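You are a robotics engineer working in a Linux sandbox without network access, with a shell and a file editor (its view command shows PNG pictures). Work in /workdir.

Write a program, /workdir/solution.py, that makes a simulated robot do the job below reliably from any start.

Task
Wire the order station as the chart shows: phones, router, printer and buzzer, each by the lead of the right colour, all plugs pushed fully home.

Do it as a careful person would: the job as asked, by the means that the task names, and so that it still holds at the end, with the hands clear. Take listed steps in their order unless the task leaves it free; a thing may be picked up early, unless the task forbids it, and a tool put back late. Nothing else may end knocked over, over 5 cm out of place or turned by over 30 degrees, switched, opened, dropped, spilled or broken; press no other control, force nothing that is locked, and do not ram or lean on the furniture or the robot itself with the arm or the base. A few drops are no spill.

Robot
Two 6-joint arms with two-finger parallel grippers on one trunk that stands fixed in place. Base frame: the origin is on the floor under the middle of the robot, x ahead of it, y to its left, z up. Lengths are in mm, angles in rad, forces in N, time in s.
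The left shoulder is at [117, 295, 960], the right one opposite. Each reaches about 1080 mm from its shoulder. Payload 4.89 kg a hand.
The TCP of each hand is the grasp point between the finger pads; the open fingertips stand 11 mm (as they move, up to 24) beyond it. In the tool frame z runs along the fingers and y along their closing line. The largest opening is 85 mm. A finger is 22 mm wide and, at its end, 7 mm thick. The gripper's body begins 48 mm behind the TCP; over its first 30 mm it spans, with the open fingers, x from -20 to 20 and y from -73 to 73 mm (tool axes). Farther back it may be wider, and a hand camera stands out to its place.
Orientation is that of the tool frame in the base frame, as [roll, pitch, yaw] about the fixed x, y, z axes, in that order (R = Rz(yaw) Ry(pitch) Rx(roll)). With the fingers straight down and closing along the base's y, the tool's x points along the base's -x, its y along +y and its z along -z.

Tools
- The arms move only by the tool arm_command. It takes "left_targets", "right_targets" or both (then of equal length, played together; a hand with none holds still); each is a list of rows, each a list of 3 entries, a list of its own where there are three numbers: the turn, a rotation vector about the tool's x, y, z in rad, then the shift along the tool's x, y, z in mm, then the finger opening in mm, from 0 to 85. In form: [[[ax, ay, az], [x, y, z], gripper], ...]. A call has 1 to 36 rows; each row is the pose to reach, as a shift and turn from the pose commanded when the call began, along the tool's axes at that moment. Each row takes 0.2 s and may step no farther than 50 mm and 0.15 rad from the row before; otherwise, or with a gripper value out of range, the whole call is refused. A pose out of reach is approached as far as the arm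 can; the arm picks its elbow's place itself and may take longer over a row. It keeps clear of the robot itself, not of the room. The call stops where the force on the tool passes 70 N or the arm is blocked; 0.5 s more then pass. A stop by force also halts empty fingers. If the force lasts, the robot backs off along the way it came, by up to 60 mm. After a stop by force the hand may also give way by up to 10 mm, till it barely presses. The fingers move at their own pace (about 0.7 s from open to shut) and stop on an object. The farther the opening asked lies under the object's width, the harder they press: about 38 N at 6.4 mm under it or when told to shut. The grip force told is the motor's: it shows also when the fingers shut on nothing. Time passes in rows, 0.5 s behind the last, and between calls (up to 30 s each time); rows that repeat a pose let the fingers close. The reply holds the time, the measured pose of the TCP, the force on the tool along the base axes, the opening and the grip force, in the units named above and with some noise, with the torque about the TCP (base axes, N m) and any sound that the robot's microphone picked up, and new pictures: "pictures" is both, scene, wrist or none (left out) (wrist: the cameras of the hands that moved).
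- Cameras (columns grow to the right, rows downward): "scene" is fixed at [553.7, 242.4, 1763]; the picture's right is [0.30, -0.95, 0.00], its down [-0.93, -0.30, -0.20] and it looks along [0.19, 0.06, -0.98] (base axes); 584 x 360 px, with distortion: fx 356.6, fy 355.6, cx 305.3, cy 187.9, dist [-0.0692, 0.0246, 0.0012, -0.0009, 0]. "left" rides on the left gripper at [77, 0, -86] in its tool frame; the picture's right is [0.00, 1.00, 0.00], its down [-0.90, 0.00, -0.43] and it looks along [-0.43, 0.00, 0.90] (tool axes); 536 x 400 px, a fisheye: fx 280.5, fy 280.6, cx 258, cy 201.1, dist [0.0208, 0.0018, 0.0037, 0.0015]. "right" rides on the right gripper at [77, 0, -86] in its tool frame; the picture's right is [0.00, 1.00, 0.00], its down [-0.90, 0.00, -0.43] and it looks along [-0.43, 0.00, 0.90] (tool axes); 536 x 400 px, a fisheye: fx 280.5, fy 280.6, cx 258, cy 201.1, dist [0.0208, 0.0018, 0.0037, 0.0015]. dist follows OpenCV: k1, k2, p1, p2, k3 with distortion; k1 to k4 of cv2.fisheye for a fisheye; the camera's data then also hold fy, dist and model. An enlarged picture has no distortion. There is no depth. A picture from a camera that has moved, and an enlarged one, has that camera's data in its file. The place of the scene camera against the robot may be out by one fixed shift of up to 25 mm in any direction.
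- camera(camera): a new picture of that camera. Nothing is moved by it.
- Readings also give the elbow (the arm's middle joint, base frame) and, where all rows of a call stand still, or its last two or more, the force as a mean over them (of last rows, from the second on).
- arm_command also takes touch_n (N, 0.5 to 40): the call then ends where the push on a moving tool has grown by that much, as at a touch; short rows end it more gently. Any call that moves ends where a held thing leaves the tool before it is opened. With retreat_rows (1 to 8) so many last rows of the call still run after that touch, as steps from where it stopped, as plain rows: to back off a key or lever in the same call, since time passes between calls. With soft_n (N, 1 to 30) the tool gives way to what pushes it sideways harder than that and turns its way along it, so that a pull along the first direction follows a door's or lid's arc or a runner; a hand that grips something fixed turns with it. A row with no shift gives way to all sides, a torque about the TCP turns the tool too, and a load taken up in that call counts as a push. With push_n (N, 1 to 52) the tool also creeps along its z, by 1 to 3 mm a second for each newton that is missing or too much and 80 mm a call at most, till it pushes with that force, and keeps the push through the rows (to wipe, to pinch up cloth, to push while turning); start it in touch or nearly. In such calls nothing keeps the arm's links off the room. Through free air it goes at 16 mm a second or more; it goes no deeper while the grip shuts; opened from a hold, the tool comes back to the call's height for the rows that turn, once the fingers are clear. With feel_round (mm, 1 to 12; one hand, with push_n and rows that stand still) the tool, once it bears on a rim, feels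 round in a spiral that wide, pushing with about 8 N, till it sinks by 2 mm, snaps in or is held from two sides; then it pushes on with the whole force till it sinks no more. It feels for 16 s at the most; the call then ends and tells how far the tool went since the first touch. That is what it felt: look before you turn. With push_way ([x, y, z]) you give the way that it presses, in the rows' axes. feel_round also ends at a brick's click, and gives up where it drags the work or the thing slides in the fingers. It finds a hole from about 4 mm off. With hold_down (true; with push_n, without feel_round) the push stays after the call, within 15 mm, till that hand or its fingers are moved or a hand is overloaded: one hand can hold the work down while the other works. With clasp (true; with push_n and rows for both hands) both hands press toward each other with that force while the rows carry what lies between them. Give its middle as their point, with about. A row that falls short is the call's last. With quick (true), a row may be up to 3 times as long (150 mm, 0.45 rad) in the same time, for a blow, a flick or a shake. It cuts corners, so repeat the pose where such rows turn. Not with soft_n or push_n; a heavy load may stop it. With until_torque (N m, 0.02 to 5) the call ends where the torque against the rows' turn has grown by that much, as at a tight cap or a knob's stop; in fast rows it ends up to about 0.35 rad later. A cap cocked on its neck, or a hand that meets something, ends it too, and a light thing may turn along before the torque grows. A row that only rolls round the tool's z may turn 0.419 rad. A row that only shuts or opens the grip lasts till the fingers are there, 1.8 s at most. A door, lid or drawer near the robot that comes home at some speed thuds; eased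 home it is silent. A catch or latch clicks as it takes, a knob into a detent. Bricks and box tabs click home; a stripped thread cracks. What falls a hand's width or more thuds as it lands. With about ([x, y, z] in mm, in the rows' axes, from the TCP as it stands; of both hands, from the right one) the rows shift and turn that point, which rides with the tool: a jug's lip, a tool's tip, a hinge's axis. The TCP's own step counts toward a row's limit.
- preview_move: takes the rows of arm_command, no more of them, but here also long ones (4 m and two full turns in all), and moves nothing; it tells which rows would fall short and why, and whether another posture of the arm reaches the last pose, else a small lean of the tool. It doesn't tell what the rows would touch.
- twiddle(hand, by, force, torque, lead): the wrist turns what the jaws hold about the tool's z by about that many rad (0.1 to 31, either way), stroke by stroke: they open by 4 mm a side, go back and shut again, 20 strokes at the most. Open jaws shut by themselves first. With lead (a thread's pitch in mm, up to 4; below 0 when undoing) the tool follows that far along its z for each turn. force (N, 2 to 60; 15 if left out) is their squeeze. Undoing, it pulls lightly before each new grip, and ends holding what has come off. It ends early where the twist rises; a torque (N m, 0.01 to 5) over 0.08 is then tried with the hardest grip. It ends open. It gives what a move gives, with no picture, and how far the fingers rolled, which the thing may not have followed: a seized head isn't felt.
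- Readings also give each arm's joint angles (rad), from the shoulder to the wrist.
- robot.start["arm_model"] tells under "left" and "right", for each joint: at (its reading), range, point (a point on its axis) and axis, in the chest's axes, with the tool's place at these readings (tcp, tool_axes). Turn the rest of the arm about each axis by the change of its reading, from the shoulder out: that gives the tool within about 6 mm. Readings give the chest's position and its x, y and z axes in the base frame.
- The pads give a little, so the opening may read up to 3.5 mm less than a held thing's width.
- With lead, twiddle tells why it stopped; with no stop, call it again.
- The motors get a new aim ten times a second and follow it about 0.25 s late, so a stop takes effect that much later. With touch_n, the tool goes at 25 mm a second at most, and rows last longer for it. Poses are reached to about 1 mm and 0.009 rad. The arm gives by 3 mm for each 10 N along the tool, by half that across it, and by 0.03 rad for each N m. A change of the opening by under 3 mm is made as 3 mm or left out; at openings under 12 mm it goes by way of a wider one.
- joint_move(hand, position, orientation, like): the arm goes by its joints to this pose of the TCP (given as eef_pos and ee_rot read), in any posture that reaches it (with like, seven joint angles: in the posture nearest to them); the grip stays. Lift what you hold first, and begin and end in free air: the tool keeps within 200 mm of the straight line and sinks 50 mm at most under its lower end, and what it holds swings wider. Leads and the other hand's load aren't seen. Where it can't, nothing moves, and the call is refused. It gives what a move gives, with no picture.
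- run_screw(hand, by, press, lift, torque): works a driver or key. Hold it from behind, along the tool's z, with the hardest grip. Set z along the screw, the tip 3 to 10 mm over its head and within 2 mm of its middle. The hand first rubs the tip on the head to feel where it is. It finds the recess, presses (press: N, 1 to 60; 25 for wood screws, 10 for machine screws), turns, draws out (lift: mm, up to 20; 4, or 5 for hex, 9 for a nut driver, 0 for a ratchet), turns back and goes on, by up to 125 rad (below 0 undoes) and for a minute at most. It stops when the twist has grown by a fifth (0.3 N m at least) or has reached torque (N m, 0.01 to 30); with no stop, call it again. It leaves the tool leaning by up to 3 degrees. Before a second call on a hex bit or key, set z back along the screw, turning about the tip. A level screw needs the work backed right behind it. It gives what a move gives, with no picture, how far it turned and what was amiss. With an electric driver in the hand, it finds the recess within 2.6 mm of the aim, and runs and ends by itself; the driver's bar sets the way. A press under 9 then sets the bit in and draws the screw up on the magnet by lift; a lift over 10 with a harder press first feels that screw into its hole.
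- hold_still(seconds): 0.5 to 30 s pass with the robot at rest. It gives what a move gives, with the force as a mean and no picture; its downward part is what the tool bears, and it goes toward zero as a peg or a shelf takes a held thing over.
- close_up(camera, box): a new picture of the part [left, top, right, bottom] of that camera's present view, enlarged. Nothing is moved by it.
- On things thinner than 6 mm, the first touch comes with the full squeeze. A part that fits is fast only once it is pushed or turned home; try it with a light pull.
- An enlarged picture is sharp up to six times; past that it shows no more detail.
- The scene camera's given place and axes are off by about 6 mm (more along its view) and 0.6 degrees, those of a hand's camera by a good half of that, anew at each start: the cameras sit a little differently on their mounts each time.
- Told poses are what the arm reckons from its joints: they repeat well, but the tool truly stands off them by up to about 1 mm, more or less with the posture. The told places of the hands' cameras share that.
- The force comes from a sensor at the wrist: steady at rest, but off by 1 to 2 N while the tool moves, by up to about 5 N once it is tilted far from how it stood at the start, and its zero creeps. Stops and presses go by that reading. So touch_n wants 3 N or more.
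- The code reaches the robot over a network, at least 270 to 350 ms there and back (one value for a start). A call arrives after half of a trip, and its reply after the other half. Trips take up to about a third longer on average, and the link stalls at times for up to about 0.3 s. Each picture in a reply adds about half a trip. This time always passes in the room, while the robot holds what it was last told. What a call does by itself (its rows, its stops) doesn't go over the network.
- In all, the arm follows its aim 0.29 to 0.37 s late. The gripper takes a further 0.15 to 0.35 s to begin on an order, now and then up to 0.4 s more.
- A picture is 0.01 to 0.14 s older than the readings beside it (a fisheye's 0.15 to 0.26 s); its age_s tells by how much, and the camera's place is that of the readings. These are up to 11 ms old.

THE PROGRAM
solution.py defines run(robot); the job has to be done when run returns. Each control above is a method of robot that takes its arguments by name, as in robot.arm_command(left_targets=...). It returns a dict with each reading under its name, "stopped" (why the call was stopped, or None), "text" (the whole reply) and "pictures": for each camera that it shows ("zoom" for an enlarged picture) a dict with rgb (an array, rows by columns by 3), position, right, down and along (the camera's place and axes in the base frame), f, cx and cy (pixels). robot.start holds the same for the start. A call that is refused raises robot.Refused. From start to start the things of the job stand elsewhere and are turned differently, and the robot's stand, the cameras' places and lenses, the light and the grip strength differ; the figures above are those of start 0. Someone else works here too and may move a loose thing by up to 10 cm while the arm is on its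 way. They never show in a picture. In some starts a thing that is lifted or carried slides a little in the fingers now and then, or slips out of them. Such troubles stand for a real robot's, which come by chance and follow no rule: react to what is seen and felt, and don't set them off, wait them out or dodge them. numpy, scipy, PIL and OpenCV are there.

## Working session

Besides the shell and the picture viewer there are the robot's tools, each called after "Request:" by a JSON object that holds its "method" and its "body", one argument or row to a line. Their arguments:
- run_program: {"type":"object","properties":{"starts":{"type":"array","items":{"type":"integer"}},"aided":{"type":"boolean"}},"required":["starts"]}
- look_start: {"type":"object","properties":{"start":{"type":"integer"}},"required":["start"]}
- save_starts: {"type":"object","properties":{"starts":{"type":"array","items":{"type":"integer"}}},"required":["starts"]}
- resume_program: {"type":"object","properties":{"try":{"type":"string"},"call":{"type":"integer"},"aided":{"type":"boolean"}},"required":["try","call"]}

Start 0 reads:
time_s: 0.0
left_eef_pos: [572.9, 507.5, 1050.3]
left_ee_rot: [-3.139, 0.0, -3.142]
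left_force: [0.0, 0.0, 0.0]
left_wrist_torque: [0.0, 0.0, 0.0]
left_opening: 85.1
left_finger_force: 0.1
left_joint angles: [-0.429, 0.051, 0.0, 1.756, 1.806, 1.571, -0.431]
left_elbow: [83.2, 423.2, 1384.1]
right_eef_pos: [559.4, -36.6, 1028.1]
right_ee_rot: [3.14, 0.002, -3.14]
right_force: [0.0, 0.0, 0.0]
right_wrist_torque: [0.0, 0.0, 0.0]
right_opening: 85.1
right_finger_force: 0.1
right_joint angles: [0.44, 0.321, 0.0, 1.491, 1.813, 1.571, 0.438]
right_elbow: [177.9, -357.0, 1363.0]
chest position: [-0.1, 0.0, 960.1]
chest axes: [[1.0, 0.0, 0.0], [0.0, 1.0, 0.0], [0.0, 0.0, 1.0]]
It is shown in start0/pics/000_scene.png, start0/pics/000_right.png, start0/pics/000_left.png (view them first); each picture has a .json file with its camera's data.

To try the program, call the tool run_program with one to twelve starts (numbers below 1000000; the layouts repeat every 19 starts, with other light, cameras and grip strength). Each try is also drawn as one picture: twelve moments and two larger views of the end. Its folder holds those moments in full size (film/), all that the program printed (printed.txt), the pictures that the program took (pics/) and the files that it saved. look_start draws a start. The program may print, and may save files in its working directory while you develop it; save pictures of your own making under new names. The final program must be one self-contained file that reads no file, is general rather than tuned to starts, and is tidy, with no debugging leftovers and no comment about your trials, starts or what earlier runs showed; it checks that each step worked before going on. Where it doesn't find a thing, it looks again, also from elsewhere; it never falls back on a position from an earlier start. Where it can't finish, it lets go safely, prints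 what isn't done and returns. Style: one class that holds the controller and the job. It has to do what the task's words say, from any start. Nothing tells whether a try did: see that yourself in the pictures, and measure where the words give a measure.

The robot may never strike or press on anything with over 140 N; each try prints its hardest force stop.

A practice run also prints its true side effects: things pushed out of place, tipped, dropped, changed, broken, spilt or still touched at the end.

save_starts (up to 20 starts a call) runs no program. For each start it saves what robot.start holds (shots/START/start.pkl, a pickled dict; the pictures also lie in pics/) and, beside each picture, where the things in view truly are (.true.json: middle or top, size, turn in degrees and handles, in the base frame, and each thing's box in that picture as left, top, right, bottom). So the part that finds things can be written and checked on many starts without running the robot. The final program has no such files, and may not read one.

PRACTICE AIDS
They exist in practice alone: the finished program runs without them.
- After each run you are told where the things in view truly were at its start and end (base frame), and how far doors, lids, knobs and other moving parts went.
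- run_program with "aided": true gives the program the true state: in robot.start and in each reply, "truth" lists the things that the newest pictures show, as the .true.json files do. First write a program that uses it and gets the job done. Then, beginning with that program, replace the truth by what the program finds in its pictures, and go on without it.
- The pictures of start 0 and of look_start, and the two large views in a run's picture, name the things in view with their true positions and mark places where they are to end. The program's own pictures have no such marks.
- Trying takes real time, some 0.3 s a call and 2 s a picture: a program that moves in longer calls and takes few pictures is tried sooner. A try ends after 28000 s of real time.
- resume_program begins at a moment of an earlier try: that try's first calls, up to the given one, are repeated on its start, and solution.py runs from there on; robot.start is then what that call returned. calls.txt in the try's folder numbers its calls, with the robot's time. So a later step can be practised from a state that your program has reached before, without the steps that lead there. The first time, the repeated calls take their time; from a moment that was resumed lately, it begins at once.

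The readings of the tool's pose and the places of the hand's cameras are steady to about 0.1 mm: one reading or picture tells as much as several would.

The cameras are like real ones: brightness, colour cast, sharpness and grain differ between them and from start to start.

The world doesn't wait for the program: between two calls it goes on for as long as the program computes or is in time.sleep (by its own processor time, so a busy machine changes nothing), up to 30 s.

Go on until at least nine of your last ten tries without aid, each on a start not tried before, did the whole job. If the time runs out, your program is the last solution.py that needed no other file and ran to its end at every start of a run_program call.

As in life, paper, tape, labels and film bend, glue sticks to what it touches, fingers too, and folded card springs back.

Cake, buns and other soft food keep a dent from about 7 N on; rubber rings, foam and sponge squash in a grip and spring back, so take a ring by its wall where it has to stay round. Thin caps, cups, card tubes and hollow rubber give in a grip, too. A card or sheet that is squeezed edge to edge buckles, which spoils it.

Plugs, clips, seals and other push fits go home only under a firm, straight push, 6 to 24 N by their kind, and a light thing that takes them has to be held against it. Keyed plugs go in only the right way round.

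```bash
cd /workdir; ls -laR . | head -60; nproc; free -g; python3 -c "import sys; print(sys.version)"; pip list 2>/dev/null
```

```text
.:
total 16
drwxr-xr-x  4 agent agent 4096 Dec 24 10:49 .
drwxr-xr-x 22 root  root  4096 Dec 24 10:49 ..
drwxr-xr-x  2 agent agent 4096 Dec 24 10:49 pics
drwxr-xr-x  3 agent agent 4096 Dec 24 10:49 start0

./pics:
total 8
drwxr-xr-x 2 agent agent 4096 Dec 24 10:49 .
drwxr-xr-x 4 agent agent 4096 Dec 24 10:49 ..

./start0:
total 12
drwxr-xr-x 3 agent agent 4096 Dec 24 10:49 .
drwxr-xr-x 4 agent agent 4096 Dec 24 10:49 ..
drwxr-xr-x 2 agent agent 4096 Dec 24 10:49 pics

./start0/pics:
total 916
drwxr-xr-x 2 agent agent   4096 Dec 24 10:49 .
drwxr-xr-x 3 agent agent   4096 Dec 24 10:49 ..
-rw-r--r-- 1 agent agent    270 Jan  1  1970 000_left.json
-rw-r--r-- 1 agent agent 273114 Jan  1  1970 000_left.png
-rw-r--r-- 1 agent agent    266 Jan  1  1970 000_right.json
-rw-r--r-- 1 agent agent 288226 Jan  1  1970 000_right.png
-rw-r--r-- 1 agent agent    275 Jan  1  1970 000_scene.json
-rw-r--r-- 1 agent agent 350680 Jan  1  1970 000_scene.png
2
               total        used        free      shared  buff/cache   available
Mem:               3           0           3           0           0           3
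Swap:              0           0           0
3.13.15 (main, Aug  5 2026, 12:25:43) [GCC 15.3.0]
```

View /workdir/start0/pics/000_scene.png

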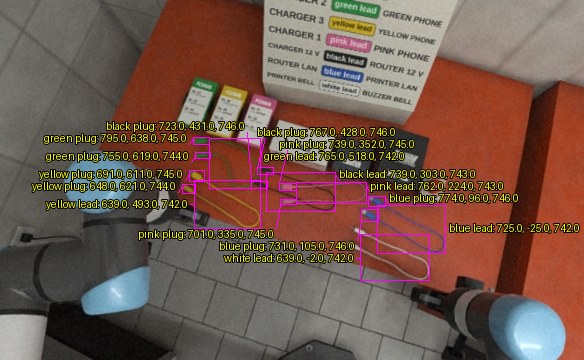

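View /workdir/start0/pics/000_right.png

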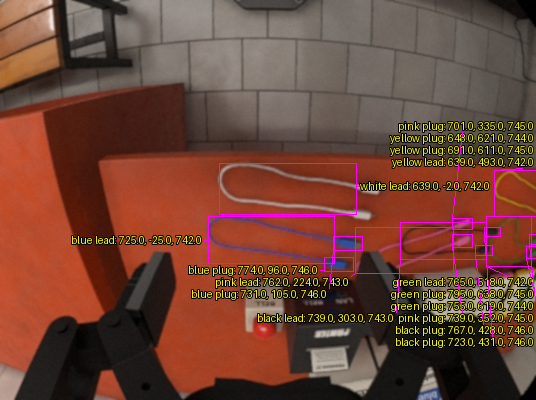

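View /workdir/start0/pics/000_left.png

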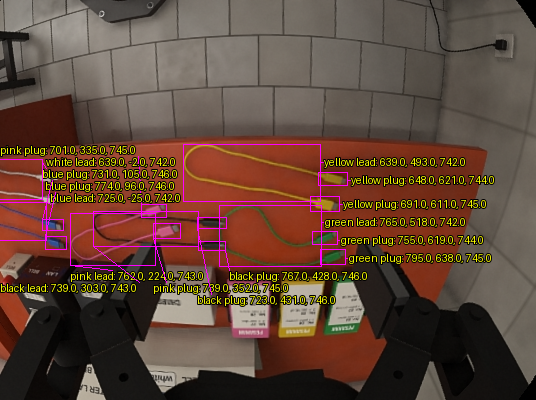

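Request:
{"method": "save_starts", "body": {
  "starts": [0,1,2,3,4,5,6,7,8,9,10,11,12,13,14,15,16,17,18]
}}

```text
shots/0: start.pkl, pics/000_scene.true.json, pics/000_right.true.json, pics/000_left.true.json
shots/1: start.pkl, pics/000_scene.true.json, pics/000_right.true.json, pics/000_left.true.json
shots/2: start.pkl, pics/000_scene.true.json, pics/000_right.true.json, pics/000_left.true.json
shots/3: start.pkl, pics/000_scene.true.json, pics/000_right.true.json, pics/000_left.true.json
shots/4: start.pkl, pics/000_scene.true.json, pics/000_right.true.json, pics/000_left.true.json
shots/5: start.pkl, pics/000_scene.true.json, pics/000_right.true.json, pics/000_left.true.json
shots/6: start.pkl, pics/000_scene.true.json, pics/000_right.true.json, pics/000_left.true.json
shots/7: start.pkl, pics/000_scene.true.json, pics/000_right.true.json, pics/000_left.true.json
shots/8: start.pkl, pics/000_scene.true.json, pics/000_right.true.json, pics/000_left.true.json
shots/9: start.pkl, pics/000_scene.true.json, pics/000_right.true.json, pics/000_left.true.json
shots/10: start.pkl, pics/000_scene.true.json, pics/000_right.true.json, pics/000_left.true.json
shots/11: start.pkl, pics/000_scene.true.json, pics/000_right.true.json, pics/000_left.true.json
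shots/12: start.pkl, pics/000_scene.true.json, pics/000_right.true.json, pics/000_left.true.json
shots/13: start.pkl, pics/000_scene.true.json, pics/000_right.true.json, pics/000_left.true.json
shots/14: start.pkl, pics/000_scene.true.json, pics/000_right.true.json, pics/000_left.true.json
shots/15: start.pkl, pics/000_scene.true.json, pics/000_right.true.json, pics/000_left.true.json
shots/16: start.pkl, pics/000_scene.true.json, pics/000_right.true.json, pics/000_left.true.json
shots/17: start.pkl, pics/000_scene.true.json, pics/000_right.true.json, pics/000_left.true.json
shots/18: start.pkl, pics/000_scene.true.json, pics/000_right.true.json, pics/000_left.true.json
```

```bash
cd /workdir; ls shots/0 shots/0/pics; cat shots/0/pics/000_scene.true.json; echo; python3 -c "
import pickle
d=pickle.load(open('shots/0/start.pkl','rb'))
for k,v in d.items():
    if k=='pictures':
        for c,p in v.items(): print(c,{a:(b if a!='rgb' else b.shape) for a,b in p.items()})
    else: print(k,v)
"
```

```text
shots/0:
pics
start.pkl

shots/0/pics:
000_left.json
000_left.png
000_left.true.json
000_right.json
000_right.png
000_right.true.json
000_scene.json
000_scene.png
000_scene.true.json
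{"time_s": 0.0, "things": [{"name": "green lead", "centre": [765.0, 518.0, 742.0], "corners": [[804.0, 618.0, 745.0], [697.0, 481.0, 742.0], [763.0, 445.0, 742.0], [812.0, 599.0, 743.0]], "top_z": 745.0, "box": [209, 138, 260, 188]}, {"name": "green plug", "centre": [795.0, 638.0, 745.0], "size": [17.0, 10.0, 47.0], "yaw": 24.0, "tilt": 90, "foot_top_z": [740.0, 750.0], "box": [193, 137, 209, 144]}, {"name": "green plug", "centre": [755.0, 619.0, 744.0], "size": [13.0, 9.0, 44.0], "yaw": 24.0, "tilt": 90, "foot_top_z": [740.0, 749.0], "box": [195, 152, 210, 158]}, {"name": "yellow lead", "centre": [639.0, 493.0, 742.0], "corners": [[643.0, 601.0, 744.0], [601.0, 414.0, 742.0], [635.0, 401.0, 742.0], [685.0, 591.0, 745.0]], "top_z": 745.0, "box": [194, 180, 260, 228]}, {"name": "yellow plug", "centre": [691.0, 611.0, 745.0], "size": [17.0, 10.0, 47.0], "yaw": -14.0, "tilt": 90, "foot_top_z": [740.0, 750.0], "box": [189, 170, 204, 181]}, {"name": "yellow plug", "centre": [648.0, 621.0, 744.0], "size": [13.0, 9.0, 44.0], "yaw": -14.0, "tilt": 90, "foot_top_z": [740.0, 749.0], "box": [182, 184, 195, 193]}, {"name": "pink lead", "centre": [762.0, 224.0, 743.0], "corners": [[746.0, 331.0, 745.0], [708.0, 316.0, 746.0], [778.0, 136.0, 742.0], [811.0, 150.0, 742.0]], "top_z": 746.0, "box": [296, 182, 366, 203]}, {"name": "pink plug", "centre": [739.0, 352.0, 745.0], "size": [17.0, 10.0, 47.0], "yaw": 18.0, "tilt": 90, "foot_top_z": [740.0, 750.0], "box": [279, 183, 296, 190]}, {"name": "pink plug", "centre": [701.0, 335.0, 745.0], "size": [13.0, 9.0, 44.0], "yaw": 20.0, "tilt": 88, "foot_top_z": [740.0, 750.0], "box": [280, 199, 296, 204]}, {"name": "black lead", "centre": [739.0, 303.0, 743.0], "corners": [[721.0, 409.0, 746.0], [714.0, 217.0, 744.0], [752.0, 218.0, 745.0], [767.0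, 406.0, 746.0]], "top_z": 746.0, "box": [266, 172, 335, 211]}, {"name": "black plug", "centre": [767.0, 428.0, 746.0], "size": [12.0, 12.0, 48.0], "yaw": 1.0, "tilt": 90, "foot_top_z": [740.0, 752.0], "box": [257, 167, 273, 174]}, {"name": "black plug", "centre": [723.0, 431.0, 746.0], "size": [12.0, 12.0, 48.0], "yaw": -4.0, "tilt": 90, "foot_top_z": [740.0, 752.0], "box": [251, 181, 267, 188]}, {"name": "blue lead", "centre": [725.0, -25.0, 742.0], "corners": [[726.0, 82.0, 746.0], [691.0, -108.0, 742.0], [726.0, -114.0, 742.0], [769.0, 73.0, 746.0]], "top_z": 746.0, "box": [377, 205, 445, 253]}, {"name": "blue plug", "centre": [774.0, 96.0, 746.0], "size": [15.0, 12.0, 51.0], "yaw": -12.0, "tilt": 90, "foot_top_z": [740.0, 752.0], "box": [368, 196, 385, 206]}, {"name": "blue plug", "centre": [731.0, 105.0, 746.0], "size": [15.0, 12.0, 51.0], "yaw": -12.0, "tilt": 90, "foot_top_z": [740.0, 752.0], "box": [361, 209, 378, 221]}, {"name": "white lead", "centre": [639.0, -2.0, 742.0], "corners": [[632.0, 105.0, 745.0], [606.0, -86.0, 742.0], [645.0, -88.0, 742.0], [676.0, 99.0, 745.0]], "top_z": 745.0, "box": [360, 234, 429, 280]}]}
stopped None
text time_s: 0.0
left_eef_pos: [572.9, 507.5, 1050.3]
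left_ee_rot: [-3.139, 0.0, -3.142]
left_force: [0.0, 0.0, 0.0]
left_wrist_torque: [0.0, 0.0, 0.0]
left_opening: 85.1
left_finger_force: 0.1
left_joint angles: [-0.429, 0.051, 0.0, 1.756, 1.806, 1.571, -0.431]
left_elbow: [83.2, 423.2, 1384.1]
right_eef_pos: [559.4, -36.6, 1028.1]
right_ee_rot: [3.14, 0.002, -3.14]
right_force: [0.0, 0.0, 0.0]
right_wrist_torque: [0.0, 0.0, 0.0]
right_opening: 85.1
right_finger_force: 0.1
right_joint angles: [0.44, 0.321, 0.0, 1.491, 1.813, 1.571, 0.438]
right_elbow: [177.9, -357.0, 1363.0]
chest position: [-0.1, 0.0, 960.1]
chest axes: [[1.0, 0.0, 0.0], [0.0, 1.0, 0.0], [0.0, 0.0, 1.0]]
time_s 0.0
left_eef_pos [572.9, 507.5, 1050.3]
left_ee_rot [-3.139, 0.0, -3.142]
left_force [0.0, 0.0, 0.0]
left_wrist_torque [0.0, 0.0, 0.0]
left_opening 85.1
left_finger_force 0.1
left_joint angles [-0.429, 0.051, 0.0, 1.756, 1.806, 1.571, -0.431]
left_elbow [83.2, 423.2, 1384.1]
right_eef_pos [559.4, -36.6, 1028.1]
right_ee_rot [3.14, 0.002, -3.14]
right_force [0.0, 0.0, 0.0]
right_wrist_torque [0.0, 0.0, 0.0]
right_opening 85.1
right_finger_force 0.1
right_joint angles [0.44, 0.321, 0.0, 1.491, 1.813, 1.571, 0.438]
right_elbow [177.9, -357.0, 1363.0]
chest position [-0.1, 0.0, 960.1]
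chest axes [[1.0, 0.0, 0.0], [0.0, 1.0, 0.0], [0.0, 0.0, 1.0]]
scene {'position': array([ 553.7,  242.4, 1763. ]), 'right': array([ 0.3044, -0.9525,  0.    ]), 'down': array([-0.9338, -0.2984, -0.1975]), 'along': array([ 0.1881,  0.0601, -0.9803]), 'f': 356.6, 'cx': 305.3, 'cy': 187.9, 'fy': 355.6, 'dist': array([-0.0692,  0.0246,  0.0012, -0.0009,  0.    ]), 'model': 'radial', 'age_s': 0.111, 'rgb': (360, 584, 3)}
right {'position': array([ 482.7,  -36.5, 1113.5]), 'right': array([-0.0024,  1.    ,  0.0023]), 'down': array([0.9018, 0.0011, 0.432 ]), 'along': array([ 0.432 ,  0.0031, -0.9018]), 'f': 280.5, 'cx': 258.0, 'cy': 201.1, 'fy': 280.6, 'dist': array([0.0208, 0.0018, 0.0037, 0.0015]), 'model': 'fisheye', 'age_s': 0.229, 'rgb': (400, 536, 3)}
left {'position': array([ 496.7,  508.6, 1136.9]), 'right': array([-1.e-04,  1.e+00, -7.e-04]), 'down': array([9.028e-01, 4.000e-04, 4.302e-01]), 'along': array([ 4.302e-01, -6.000e-04, -9.028e-01]), 'f': 280.5, 'cx': 258.0, 'cy': 201.1, 'fy': 280.6, 'dist': array([0.0208, 0.0018, 0.0037, 0.0015]), 'model': 'fisheye', 'age_s': 0.167, 'rgb': (400, 536, 3)}
arm_model {'left': {'at': [-0.42987, 0.05131, 0.0, 1.7565, 1.80659, 1.56992, -0.43057], 'range': [[-2.96706, 2.96706], [-1.65806, 1.95477], [0.0, 0.0], [0.03491, 2.86234], [-1.15192, 4.76475], [-2.96706, 2.96706], [-3.05433, 3.05433]], 'point': [[60.0, 420.0, 0.0], [117.5, 294.6, 0.0], [117.5, 294.6, 0.0], [82.7, 422.7, 424.4], [429.1, 581.5, 332.4], [482.0, 466.0, 332.4], [572.9, 507.6, 232.3]], 'axis': [[0.0, 0.0, -1.0], [-0.4167, 0.9091, 0.0], [0.0, 0.0, 0.0], [-0.4167, 0.9091, 0.0], [0.4167, -0.9091, 0.0], [0.9091, 0.4167, -0.0011], [0.0007, 0.0013, 1.0]], 'slides': [False, False, False, False, False, False, False], 'tcp': [572.8, 507.4, 90.3], 'tool_axes': [[-1.0, 0.0008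, 0.0007], [0.0008, 1.0, -0.0013], [-0.0007, -0.0013, -1.0]]}, 'right': {'at': [0.44, 0.32062, 0.0, 1.49121, 1.81427, 1.5701, 0.43895], 'range': [[-2.96706, 2.96706], [-1.65806, 1.95477], [0.0, 0.0], [0.03491, 2.86234], [-1.15192, 4.76475], [-2.96706, 2.96706], [-3.05433, 3.05433]], 'point': [[60.0, -420.0, 0.0], [1.2, -295.1, 0.0], [1.2, -295.1, 0.0], [178.2, -356.6, 403.3], [522.6, -194.5, 309.7], [468.5, -79.6, 309.7], [559.2, -36.8, 209.9]], 'axis': [[0.0, 0.0, 1.0], [-0.4259, 0.9048, 0.0], [0.0, 0.0, 0.0], [-0.4259, 0.9048, 0.0], [0.4259, -0.9048, 0.0], [-0.9048, -0.4259, -0.0023], [0.0018, 0.0016, -1.0]], 'slides': [False, False, False, False, False, False, False], 'tcp': [559.4, -36.6, 67.9], 'tool_axes': [[-1.0, -0.0011, -0.0018], [-0.0011, 1.0, 0.0016], [0.0018, 0.0016, -1.0]]}}
```

```bash
cd /workdir; mkdir -p v; cat > mont.py <<'E'
import sys,cv2,numpy as np
def mont(ims,cols,out,scale=1.0,labels=None):
    ims=[cv2.imread(i) if isinstance(i,str) else i for i in ims]
    ims=[cv2.resize(i,None,fx=scale,fy=scale,interpolation=cv2.INTER_CUBIC if scale>1 else cv2.INTER_AREA) if scale!=1 else i for i in ims]
    h=max(i.shape[0] for i in ims);w=max(i.shape[1] for i in ims)
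    rows=(len(ims)+cols-1)//cols
    o=np.zeros((rows*h,cols*w,3),np.uint8)
    for k,i in enumerate(ims):
        if i.ndim==2: i=cv2.cvtColor(i,cv2.COLOR_GRAY2BGR)
        r,c=divmod(k,cols); o[r*h:r*h+i.shape[0],c*w:c*w+i.shape[1]]=i
        if labels: cv2.putText(o,str(labels[k]),(c*w+3,r*h+14),0,0.5,(0,255,255),1)
    cv2.imwrite(out,o)
if __name__=='__main__':
    mont(sys.argv[4:],int(sys.argv[2]),sys.argv[1],float(sys.argv[3]),[s.split('/')[-1][:-4] for s in sys.argv[4:]])
E
python3 -c "
from mont import *
mont([f'shots/{i}/pics/000_scene.png' for i in range(9)],3,'v/a.png',1,list(range(9)))
mont([f'shots/{i}/pics/000_scene.png' for i in range(9,19)],3,'v/b.png',1,list(range(9,19)))
"
```

```text
(no output)
```

View /workdir/v/a.png

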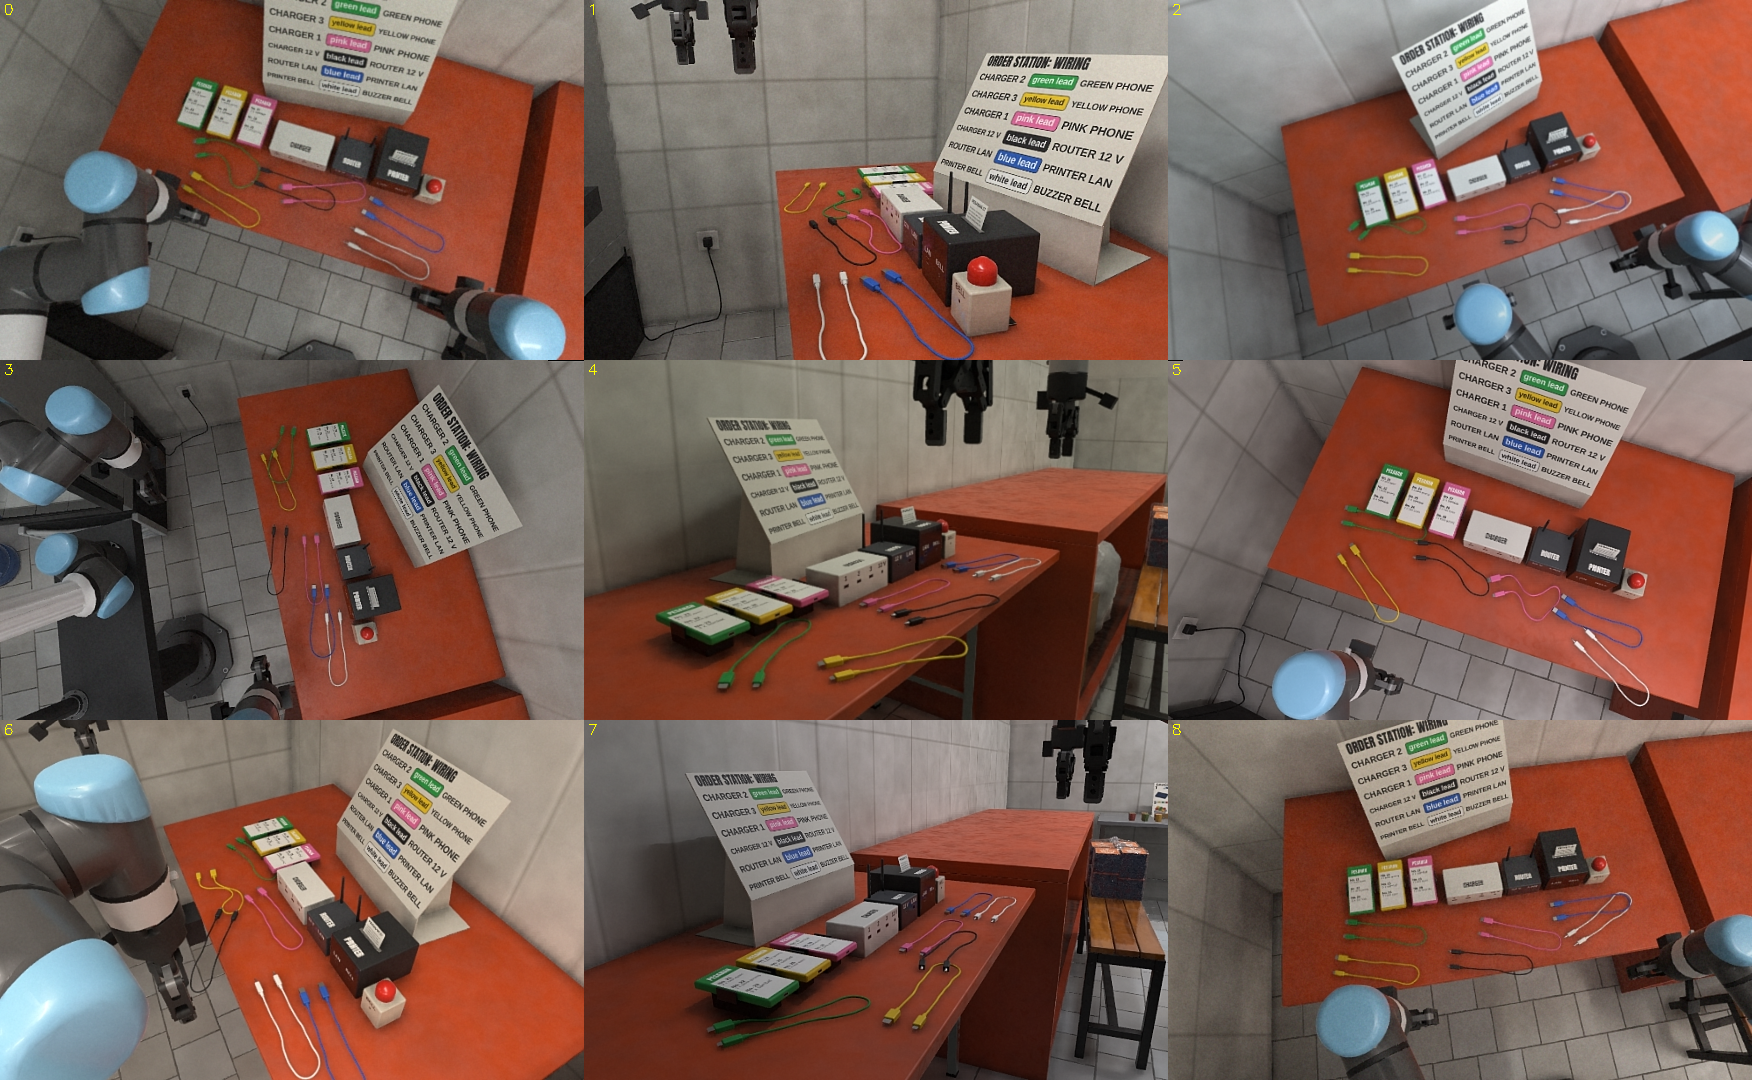

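View /workdir/v/b.png

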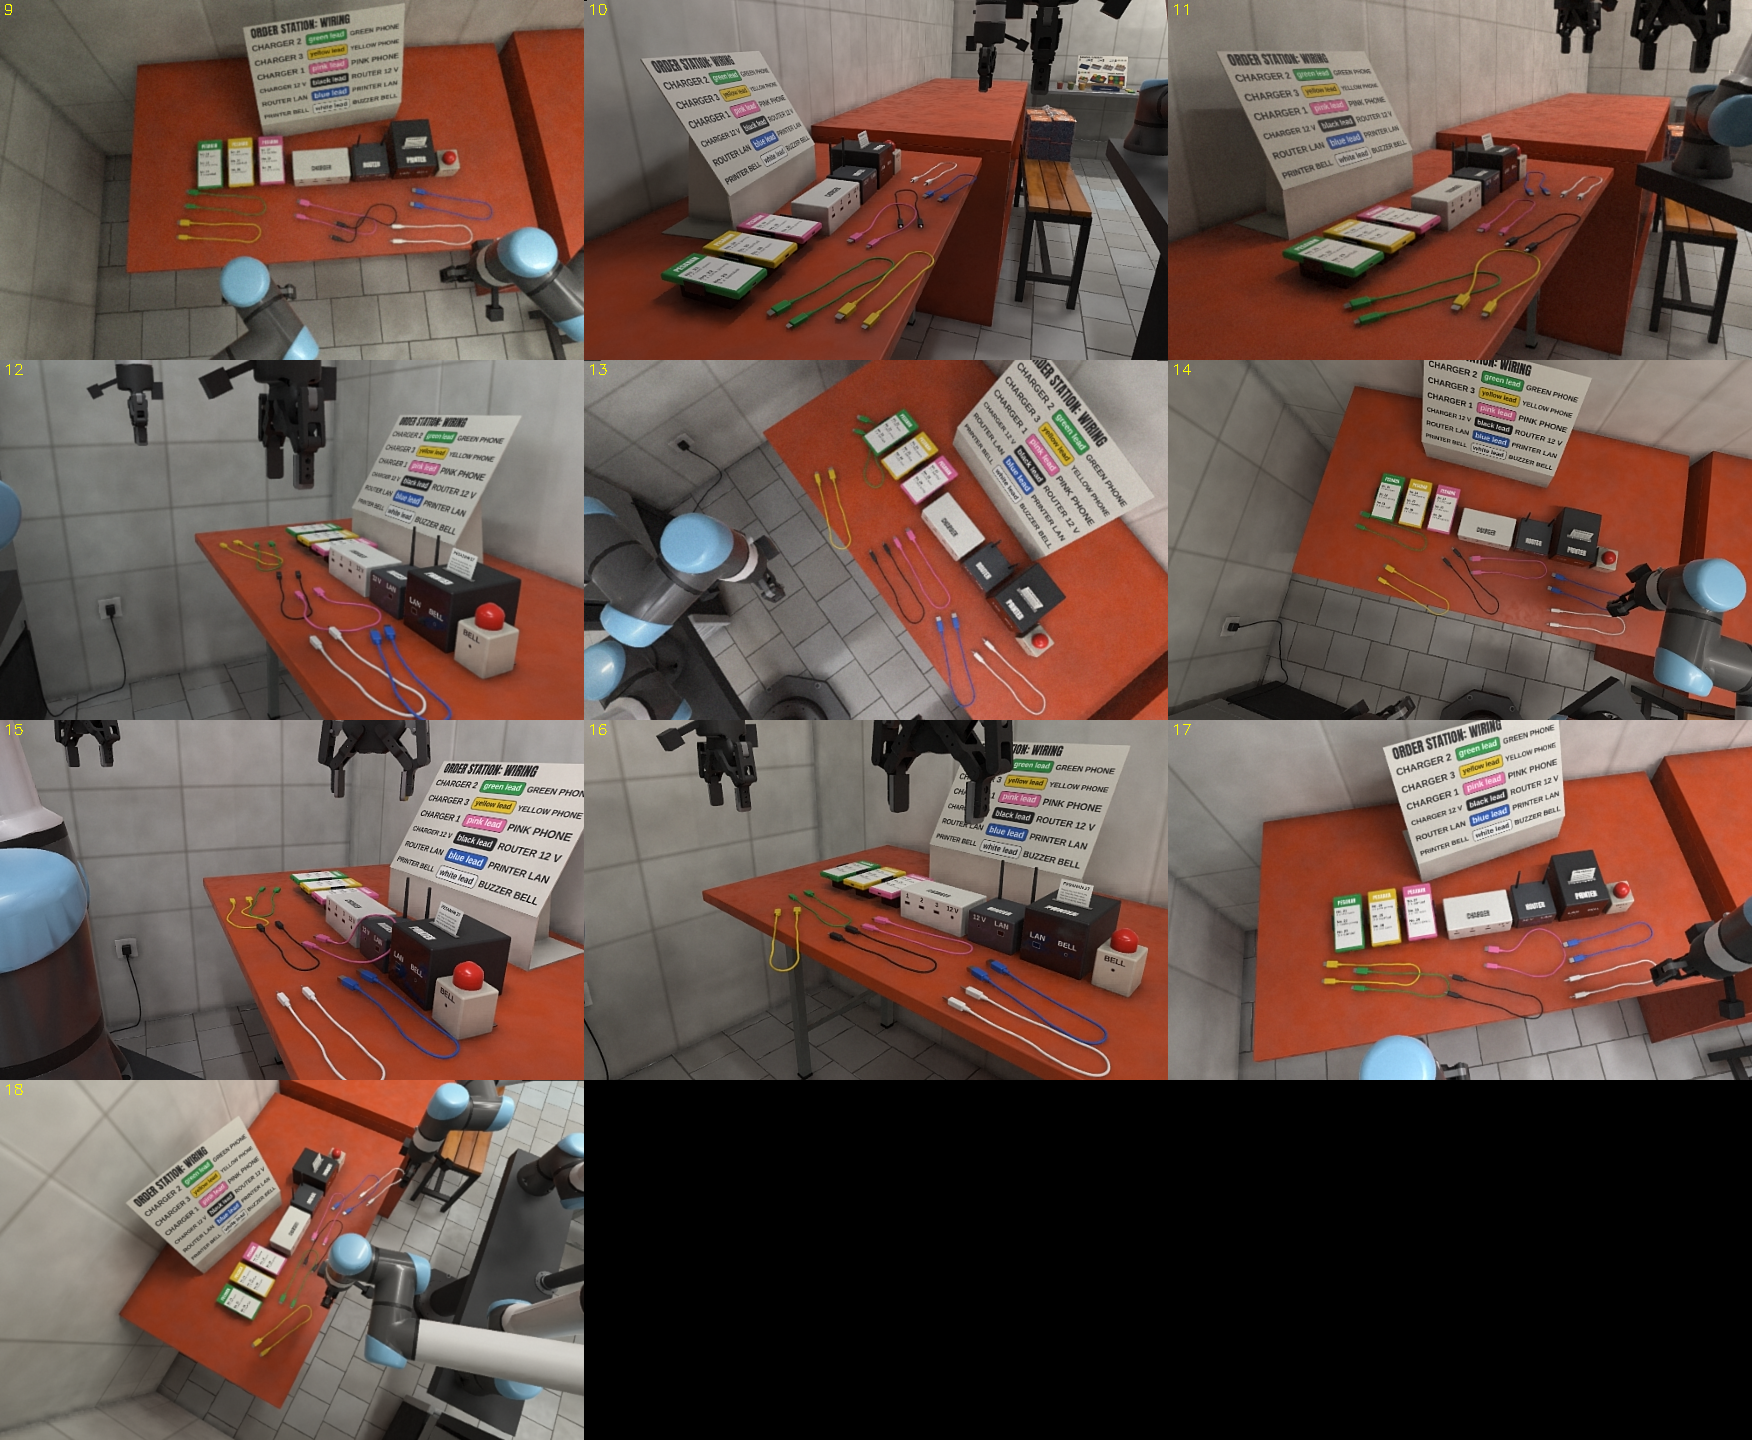

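```bash
cd /workdir; python3 -c "
import json,pickle,numpy as np
for i in range(19):
    d=pickle.load(open(f'shots/{i}/start.pkl','rb'))
    print('==',i,d['left_eef_pos'],d['left_ee_rot'],d['right_eef_pos'],d['right_ee_rot'],d['chest position'],d['chest axes'][0], 'cam',d['pictures']['scene']['position'],d['pictures']['scene']['rgb'].shape,d['pictures']['left']['rgb'].shape,d['pictures']['left']['f'],d['pictures']['left'].get('model'),d['pictures']['right']['f'],d['pictures']['right'].get('model'))
    seen={}
    for c in ['scene','left','right']:
        for t in json.load(open(f'shots/{i}/pics/000_{c}.true.json'))['things']:
            seen[(t['name'],tuple(t['centre']))]=t
    print('   ', '; '.join(f\"{t['name'][:-5]} {[int(x) for x in t['centre']]} {[int(x) for x in t.get('size',[])][:1]} y{t.get('yaw')} t{t.get('tilt')}\" for k,t in sorted(seen.items()) if 'lead' not in t['name']))
"
```

```text
== 0 [572.9, 507.5, 1050.3] [-3.139, 0.0, -3.142] [559.4, -36.6, 1028.1] [3.14, 0.002, -3.14] [-0.1, 0.0, 960.1] [1.0, 0.0, 0.0] cam [ 553.7  242.4 1763. ] (360, 584, 3) (400, 536, 3) 280.5 fisheye 280.5 fisheye
    black [723, 431, 746] [12] y-4.0 t90; black [767, 428, 746] [12] y1.0 t90; blue [731, 105, 746] [15] y-12.0 t90; blue [774, 96, 746] [15] y-12.0 t90; green [755, 619, 744] [13] y24.0 t90; green [795, 638, 745] [17] y24.0 t90; pink [701, 335, 745] [13] y20.0 t88; pink [739, 352, 745] [17] y18.0 t90; yellow [648, 621, 744] [13] y-14.0 t90; yellow [691, 611, 745] [17] y-14.0 t90
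== 1 [414.5, 459.1, 1094.0] [-3.142, 0.0, -3.142] [558.5, -43.0, 1093.1] [3.14, 0.002, 3.14] [-0.1, 0.1, 959.9] [1.0, 0.0, 0.0] cam [ 583.2 -641.8 1114.4] (360, 584, 3) (400, 536, 3) 280.5 fisheye 280.5 fisheye
    black [659, 300, 746] [12] y15.0 t90; black [702, 311, 746] [12] y15.0 t90; blue [722, 8, 746] [15] y23.0 t90; blue [763, 25, 746] [15] y23.0 t90; green [754, 515, 744] [13] y9.0 t90; green [797, 524, 745] [17] y9.0 t90; pink [752, 326, 745] [13] y33.0 t90; pink [788, 351, 745] [17] y33.0 t90; yellow [674, 618, 744] [13] y-19.0 t90; yellow [716, 605, 745] [17] y-19.0 t90
== 2 [484.5, 420.1, 1050.4] [3.141, -0.002, 3.141] [472.6, 46.6, 1006.2] [3.14, 0.0, 3.141] [0.1, -0.2, 959.9] [1.0, 0.0, 0.0] cam [ 497.1  435.3 1828. ] (360, 584, 3) (400, 536, 3) 280.5 fisheye 280.5 fisheye
    black [641, 264, 746] [12] y-18.0 t90; black [682, 251, 746] [12] y-18.0 t90; blue [738, 63, 746] [15] y-31.0 t90; blue [773, 38, 746] [15] y-33.0 t90; green [810, 683, 744] [13] y27.0 t90; green [849, 704, 745] [17] y27.0 t90; pink [717, 390, 744] [13] y-14.0 t90; pink [760, 380, 745] [17] y-14.0 t90; yellow [714, 739, 744] [13] y-21.0 t90; yellow [755, 725, 745] [17] y-21.0 t90
== 3 [392.0, 514.5, 1097.2] [3.14, -0.002, -3.14] [559.8, -5.3, 1089.9] [-3.141, 0.0, -3.142] [-0.0, 0.0, 960.1] [1.0, 0.0, 0.0] cam [ 673.7  161.8 1792.3] (360, 584, 3) (400, 536, 3) 280.5 fisheye 280.5 fisheye
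    black [627, 421, 746] [12] y-16.0 t90; black [669, 408, 746] [12] y-16.0 t90; blue [717, 182, 746] [15] y-10.0 t90; blue [760, 175, 746] [15] y-10.0 t90; green [734, 798, 744] [13] y-21.0 t90; green [775, 783, 745] [17] y-21.0 t90; pink [723, 363, 744] [13] y-8.0 t90; pink [767, 358, 745] [17] y-8.0 t90; yellow [645, 700, 744] [13] y9.0 t90; yellow [688, 709, 745] [17] y9.0 t90
== 4 [549.1, 479.6, 1076.7] [-3.14, 0.002, -3.14] [560.8, -11.9, 1038.4] [-3.142, 0.0, -3.141] [0.1, -0.0, 960.2] [1.0, 0.0, 0.0] cam [ 295.5  972.5 1098.5] (360, 584, 3) (400, 536, 3) 280.5 fisheye 280.5 fisheye
    black [705, 305, 746] [12] y-22.0 t90; black [746, 289, 746] [12] y-22.0 t90; blue [780, -29, 746] [15] y-22.0 t90; blue [821, -46, 746] [15] y-22.0 t90; green [777, 598, 744] [13] y40.0 t90; green [811, 627, 745] [17] y40.0 t90; pink [786, 281, 744] [13] y-8.0 t90; pink [830, 276, 745] [17] y-8.0 t90; yellow [686, 521, 744] [13] y-28.0 t90; yellow [726, 502, 745] [17] y-28.0 t90
== 5 [506.5, 439.0, 1043.7] [-3.14, 0.0, -3.141] [555.0, -76.5, 1069.7] [3.14, 0.0, 3.142] [-0.1, -0.2, 960.1] [1.0, 0.0, 0.0] cam [ 590.6  274.  1817. ] (360, 584, 3) (400, 536, 3) 280.5 fisheye 280.5 fisheye
    black [796, 476, 746] [12] y14.0 t90; black [838, 486, 746] [12] y16.0 t90; blue [766, 71, 746] [15] y-18.0 t90; blue [808, 58, 746] [15] y-18.0 t90; green [827, 706, 744] [13] y5.0 t90; green [870, 711, 745] [17] y5.0 t90; pink [769, 240, 744] [13] y32.0 t90; pink [806, 265, 745] [17] y32.0 t90; yellow [724, 682, 744] [13] y-35.0 t90; yellow [761, 658, 745] [17] y-35.0 t90
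== 6 [525.0, 524.2, 1090.5] [-3.14, 0.0, 3.14] [552.2, -95.2, 1023.1] [-3.142, 0.0, 3.141] [-0.0, -0.2, 959.9] [1.0, 0.0, 0.0] cam [ 571.7 -422.6 1447. ] (360, 584, 3) (400, 536, 3) 280.5 fisheye 280.5 fisheye
    black [684, 301, 746] [12] y-39.0 t90; black [718, 273, 746] [12] y-39.0 t90; blue [769, -31, 746] [15] y-8.0 t90; blue [813, -37, 746] [15] y-8.0 t90; green [812, 579, 744] [13] y22.0 t90; green [852, 597, 745] [17] y22.0 t90; pink [776, 318, 744] [13] y13.0 t90; pink [819, 329, 745] [17] y13.0 t90; yellow [678, 479, 744] [13] y-11.0 t90; yellow [721, 472, 745] [17] y-11.0 t90
== 7 [474.2, 433.0, 1071.3] [3.141, 0.0, 3.142] [557.2, -59.9, 1046.7] [3.14, -0.002, 3.14] [0.0, 0.2, 960.1] [1.0, 0.0, 0.0] cam [ 451.8 1125.6 1114. ] (360, 584, 3) (400, 536, 3) 280.5 fisheye 280.5 fisheye
    black [702, 357, 746] [12] y15.0 t89; black [747, 367, 746] [12] y18.0 t90; blue [763, 20, 746] [15] y-5.0 t90; blue [807, 16, 746] [15] y-5.0 t90; green [891, 713, 744] [13] y-31.0 t90; green [930, 692, 745] [17] y-31.0 t90; pink [765, 299, 744] [13] y-4.0 t90; pink [809, 297, 745] [17] y-4.0 t90; yellow [674, 559, 744] [13] y1.0 t90; yellow [718, 561, 745] [17] y1.0 t90
== 8 [527.1, 440.1, 1096.6] [-3.142, 0.002, 3.141] [553.0, -91.8, 1007.4] [3.141, 0.0, 3.142] [-0.1, 0.3, 959.9] [1.0, 0.0, 0.0] cam [ 499.6  321.4 1796.7] (360, 584, 3) (400, 536, 3) 280.5 fisheye 280.5 fisheye
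    black [676, 333, 746] [12] y-13.0 t90; black [719, 322, 746] [12] y-13.0 t90; blue [772, 0, 746] [15] y4.0 t90; blue [816, -1, 746] [15] y3.0 t90; green [812, 623, 744] [13] y-14.0 t90; green [855, 613, 745] [17] y-14.0 t90; pink [756, 231, 744] [13] y-22.0 t90; pink [797, 216, 745] [17] y-22.0 t90; yellow [708, 658, 744] [13] y-16.0 t90; yellow [751, 647, 745] [17] y-16.0 t90
== 9 [459.9, 509.5, 1085.4] [3.141, 0.0, 3.142] [468.2, 73.5, 1108.8] [3.14, 0.002, -3.142] [-0.1, -0.1, 959.9] [1.0, 0.0, 0.0] cam [ 356.6  407.5 2111.1] (360, 584, 3) (400, 536, 3) 280.5 fisheye 280.5 fisheye
    black [646, 315, 746] [12] y-23.0 t90; black [686, 298, 746] [12] y-23.0 t90; blue [728, 65, 746] [15] y-16.0 t90; blue [771, 53, 746] [15] y-16.0 t90; green [775, 739, 744] [13] y-10.0 t90; green [818, 732, 745] [17] y-10.0 t90; pink [719, 414, 744] [13] y-19.0 t90; pink [761, 401, 745] [17] y-19.0 t90; yellow [681, 760, 744] [13] y-6.0 t90; yellow [725, 757, 745] [17] y-6.0 t90
== 10 [436.3, 446.4, 1077.2] [3.142, 0.0, -3.141] [560.5, -10.6, 1022.4] [-3.142, 0.002, -3.142] [-0.0, -0.1, 959.9] [1.0, 0.0, 0.0] cam [ 446.  1052.3 1142.8] (360, 584, 3) (400, 536, 3) 280.5 fisheye 280.5 fisheye
    black [651, 261, 746] [12] y21.0 t90; black [692, 277, 746] [12] y21.0 t90; blue [633, 95, 746] [15] y-15.0 t90; blue [676, 84, 746] [15] y-15.0 t90; green [730, 638, 744] [13] y-22.0 t90; green [771, 623, 745] [17] y-22.0 t90; pink [715, 379, 744] [13] y-14.0 t90; pink [758, 370, 745] [17] y-14.0 t90; yellow [630, 602, 744] [13] y-12.0 t90; yellow [673, 594, 745] [17] y-12.0 t90
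== 11 [559.1, -42.7, 1083.8] [3.141, 0.0, -3.141] [439.8, -468.9, 1109.2] [-3.141, 0.0, 3.141] [-0.1, -0.1, 960.1] [1.0, 0.0004, 0.0] cam [ 994.8  435.1 1099.5] (360, 584, 3) (400, 536, 3) 280.5 fisheye 280.5 fisheye
    black [649, -246, 746] [12] y-57.0 t90; black [672, -283, 746] [12] y-57.0 t90; blue [456, -551, 746] [15] y-12.0 t90; blue [499, -559, 746] [15] y-12.0 t90; green [961, -111, 744] [13] y-79.0 t90; green [970, -154, 745] [17] y-79.0 t90; pink [665, -340, 744] [13] y-45.0 t90; pink [697, -370, 745] [17] y-45.0 t90; yellow [797, -82, 744] [13] y-43.0 t90; yellow [830, -111, 745] [17] y-43.0 t89
== 12 [433.0, 584.1, 1050.8] [3.14, -0.002, -3.14] [559.3, 33.5, 1031.1] [-3.141, 0.0, -3.141] [-0.1, 0.1, 960.1] [1.0, 0.0, 0.0] cam [ 378.9 -443.8 1107.1] (360, 584, 3) (400, 536, 3) 280.5 fisheye 280.5 fisheye
    black [697, 444, 746] [12] y-16.0 t90; black [739, 432, 746] [12] y-16.0 t90; blue [740, 103, 746] [15] y-21.0 t90; blue [770, 107, 746] [15] y-23.0 t90; green [727, 709, 745] [13] y-12.0 t88; green [769, 700, 745] [17] y-7.0 t90; pink [695, 320, 744] [13] y-3.0 t90; pink [739, 320, 745] [17] y-3.0 t90; yellow [640, 739, 744] [13] y11.0 t90; yellow [684, 748, 745] [17] y18.0 t90
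== 13 [481.9, 362.7, 1082.6] [3.141, 0.0, 3.141] [552.6, -95.2, 1069.6] [3.14, 0.002, -3.141] [0.1, -0.0, 960.0] [1.0, 0.0, 0.0] cam [ 625.9  139.1 1844.7] (360, 584, 3) (400, 536, 3) 280.5 fisheye 280.5 fisheye
    black [686, 313, 746] [12] y-7.0 t90; black [730, 308, 746] [12] y-7.0 t90; blue [720, 49, 746] [15] y-25.0 t90; blue [760, 31, 746] [15] y-25.0 t90; green [877, 647, 744] [13] y33.0 t90; green [914, 672, 745] [17] y33.0 t90; pink [765, 302, 744] [13] y-7.0 t90; pink [809, 299, 745] [17] y-7.0 t90; yellow [692, 598, 744] [13] y-21.0 t90; yellow [733, 583, 745] [17] y-21.0 t90
== 14 [472.0, -45.9, 1112.9] [3.141, 0.0, -3.14] [399.3, -612.0, 1055.8] [-3.141, -0.005, -3.14] [-0.0, -0.1, 960.1] [1.0, 0.0004, 0.0] cam [ 543.9 -309.3 1804.9] (360, 584, 3) (400, 536, 3) 280.5 fisheye 280.5 fisheye
    black [729, -310, 746] [12] y-79.0 t90; black [738, -353, 746] [12] y-79.0 t90; blue [474, -550, 746] [15] y-52.0 t90; blue [501, -585, 746] [15] y-52.0 t90; green [975, -133, 744] [13] y-53.0 t90; green [1002, -167, 745] [17] y-53.0 t90; pink [650, -375, 745] [13] y-29.0 t90; pink [689, -395, 745] [17] y-29.0 t90; yellow [784, -108, 744] [13] y-62.0 t90; yellow [806, -146, 745] [17] y-62.0 t90
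== 15 [473.8, -22.6, 1100.3] [3.14, -0.002, -3.142] [474.4, -570.1, 1062.2] [-3.142, 0.0, 3.142] [0.0, -0.0, 960.0] [1.0, 0.0004, 0.0] cam [-113.4 -760.  1112.6] (360, 584, 3) (400, 536, 3) 280.5 fisheye 280.5 fisheye
    black [661, -273, 746] [12] y-40.0 t90; black [694, -301, 746] [12] y-40.0 t90; blue [508, -539, 746] [15] y-27.0 t90; blue [548, -559, 746] [15] y-27.0 t90; green [925, -115, 744] [13] y-75.0 t90; green [938, -157, 745] [17] y-75.0 t90; pink [626, -410, 744] [13] y-15.0 t90; pink [669, -420, 745] [17] y-15.0 t90; yellow [794, -104, 744] [13] y-48.0 t90; yellow [825, -136, 745] [17] y-48.0 t90
== 16 [482.5, 499.0, 1024.0] [3.142, 0.0, -3.14] [470.1, 62.4, 1062.8] [3.142, 0.0, -3.141] [-0.2, 0.1, 959.8] [1.0, 0.0, 0.0] cam [ 124.3 -205.2 1134. ] (360, 584, 3) (400, 536, 3) 280.5 fisheye 280.5 fisheye
    black [642, 439, 746] [12] y4.0 t90; black [686, 442, 746] [12] y4.0 t90; blue [713, 150, 746] [15] y-15.0 t90; blue [755, 139, 746] [15] y-15.0 t90; green [719, 697, 744] [13] y-11.0 t90; green [763, 690, 745] [17] y-11.0 t90; pink [722, 427, 744] [13] y9.0 t90; pink [766, 435, 745] [17] y9.0 t90; yellow [636, 638, 744] [13] y-37.0 t90; yellow [672, 612, 745] [17] y-37.0 t90
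== 17 [467.1, 454.5, 1041.1] [-3.14, 0.0, 3.14] [560.0, -17.6, 1061.5] [3.14, 0.0, 3.141] [0.1, -0.2, 960.1] [1.0, 0.0, 0.0] cam [ 425.9  378.9 1777.2] (360, 584, 3) (400, 536, 3) 280.5 fisheye 280.5 fisheye
    black [669, 388, 746] [12] y-26.0 t90; black [709, 370, 746] [12] y-25.0 t90; blue [707, 59, 746] [15] y6.0 t90; blue [750, 64, 746] [15] y6.0 t90; green [724, 614, 744] [13] y-14.0 t90; green [768, 605, 745] [17] y-14.0 t90; pink [725, 279, 744] [13] y-16.0 t90; pink [768, 268, 745] [17] y-16.0 t90; yellow [755, 687, 744] [13] y-10.0 t90; yellow [798, 680, 745] [17] y-10.0 t90
== 18 [608.3, 423.4, 1007.1] [-3.141, -0.001, -3.141] [560.5, -5.4, 1025.2] [-3.141, 0.0, -3.14] [0.1, 0.3, 960.1] [1.0, 0.0, 0.0] cam [ 603.3  618.8 1795. ] (360, 584, 3) (400, 536, 3) 280.5 fisheye 280.5 fisheye
    black [710, 329, 746] [12] y-8.0 t90; black [755, 320, 747] [12] y6.0 t88; blue [701, 50, 746] [15] y-27.0 t90; blue [753, 51, 746] [15] y-20.0 t88; green [721, 485, 744] [13] y2.0 t90; green [765, 488, 745] [17] y2.0 t90; pink [726, 207, 744] [13] y4.0 t90; pink [773, 210, 745] [17] y3.0 t90; yellow [729, 686, 744] [13] y-24.0 t90; yellow [769, 670, 745] [17] y-24.0 t90
```

```bash
cd /workdir; python3 -c "
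from mont import *
mont([f'shots/{i}/pics/000_{s}.png' for i in range(1,7) for s in ['left','right']],4,'v/a.png',0.9,[f'{i}{s}' for i in range(1,7) for s in 'lr'])
"
```

```text
(no output)
```

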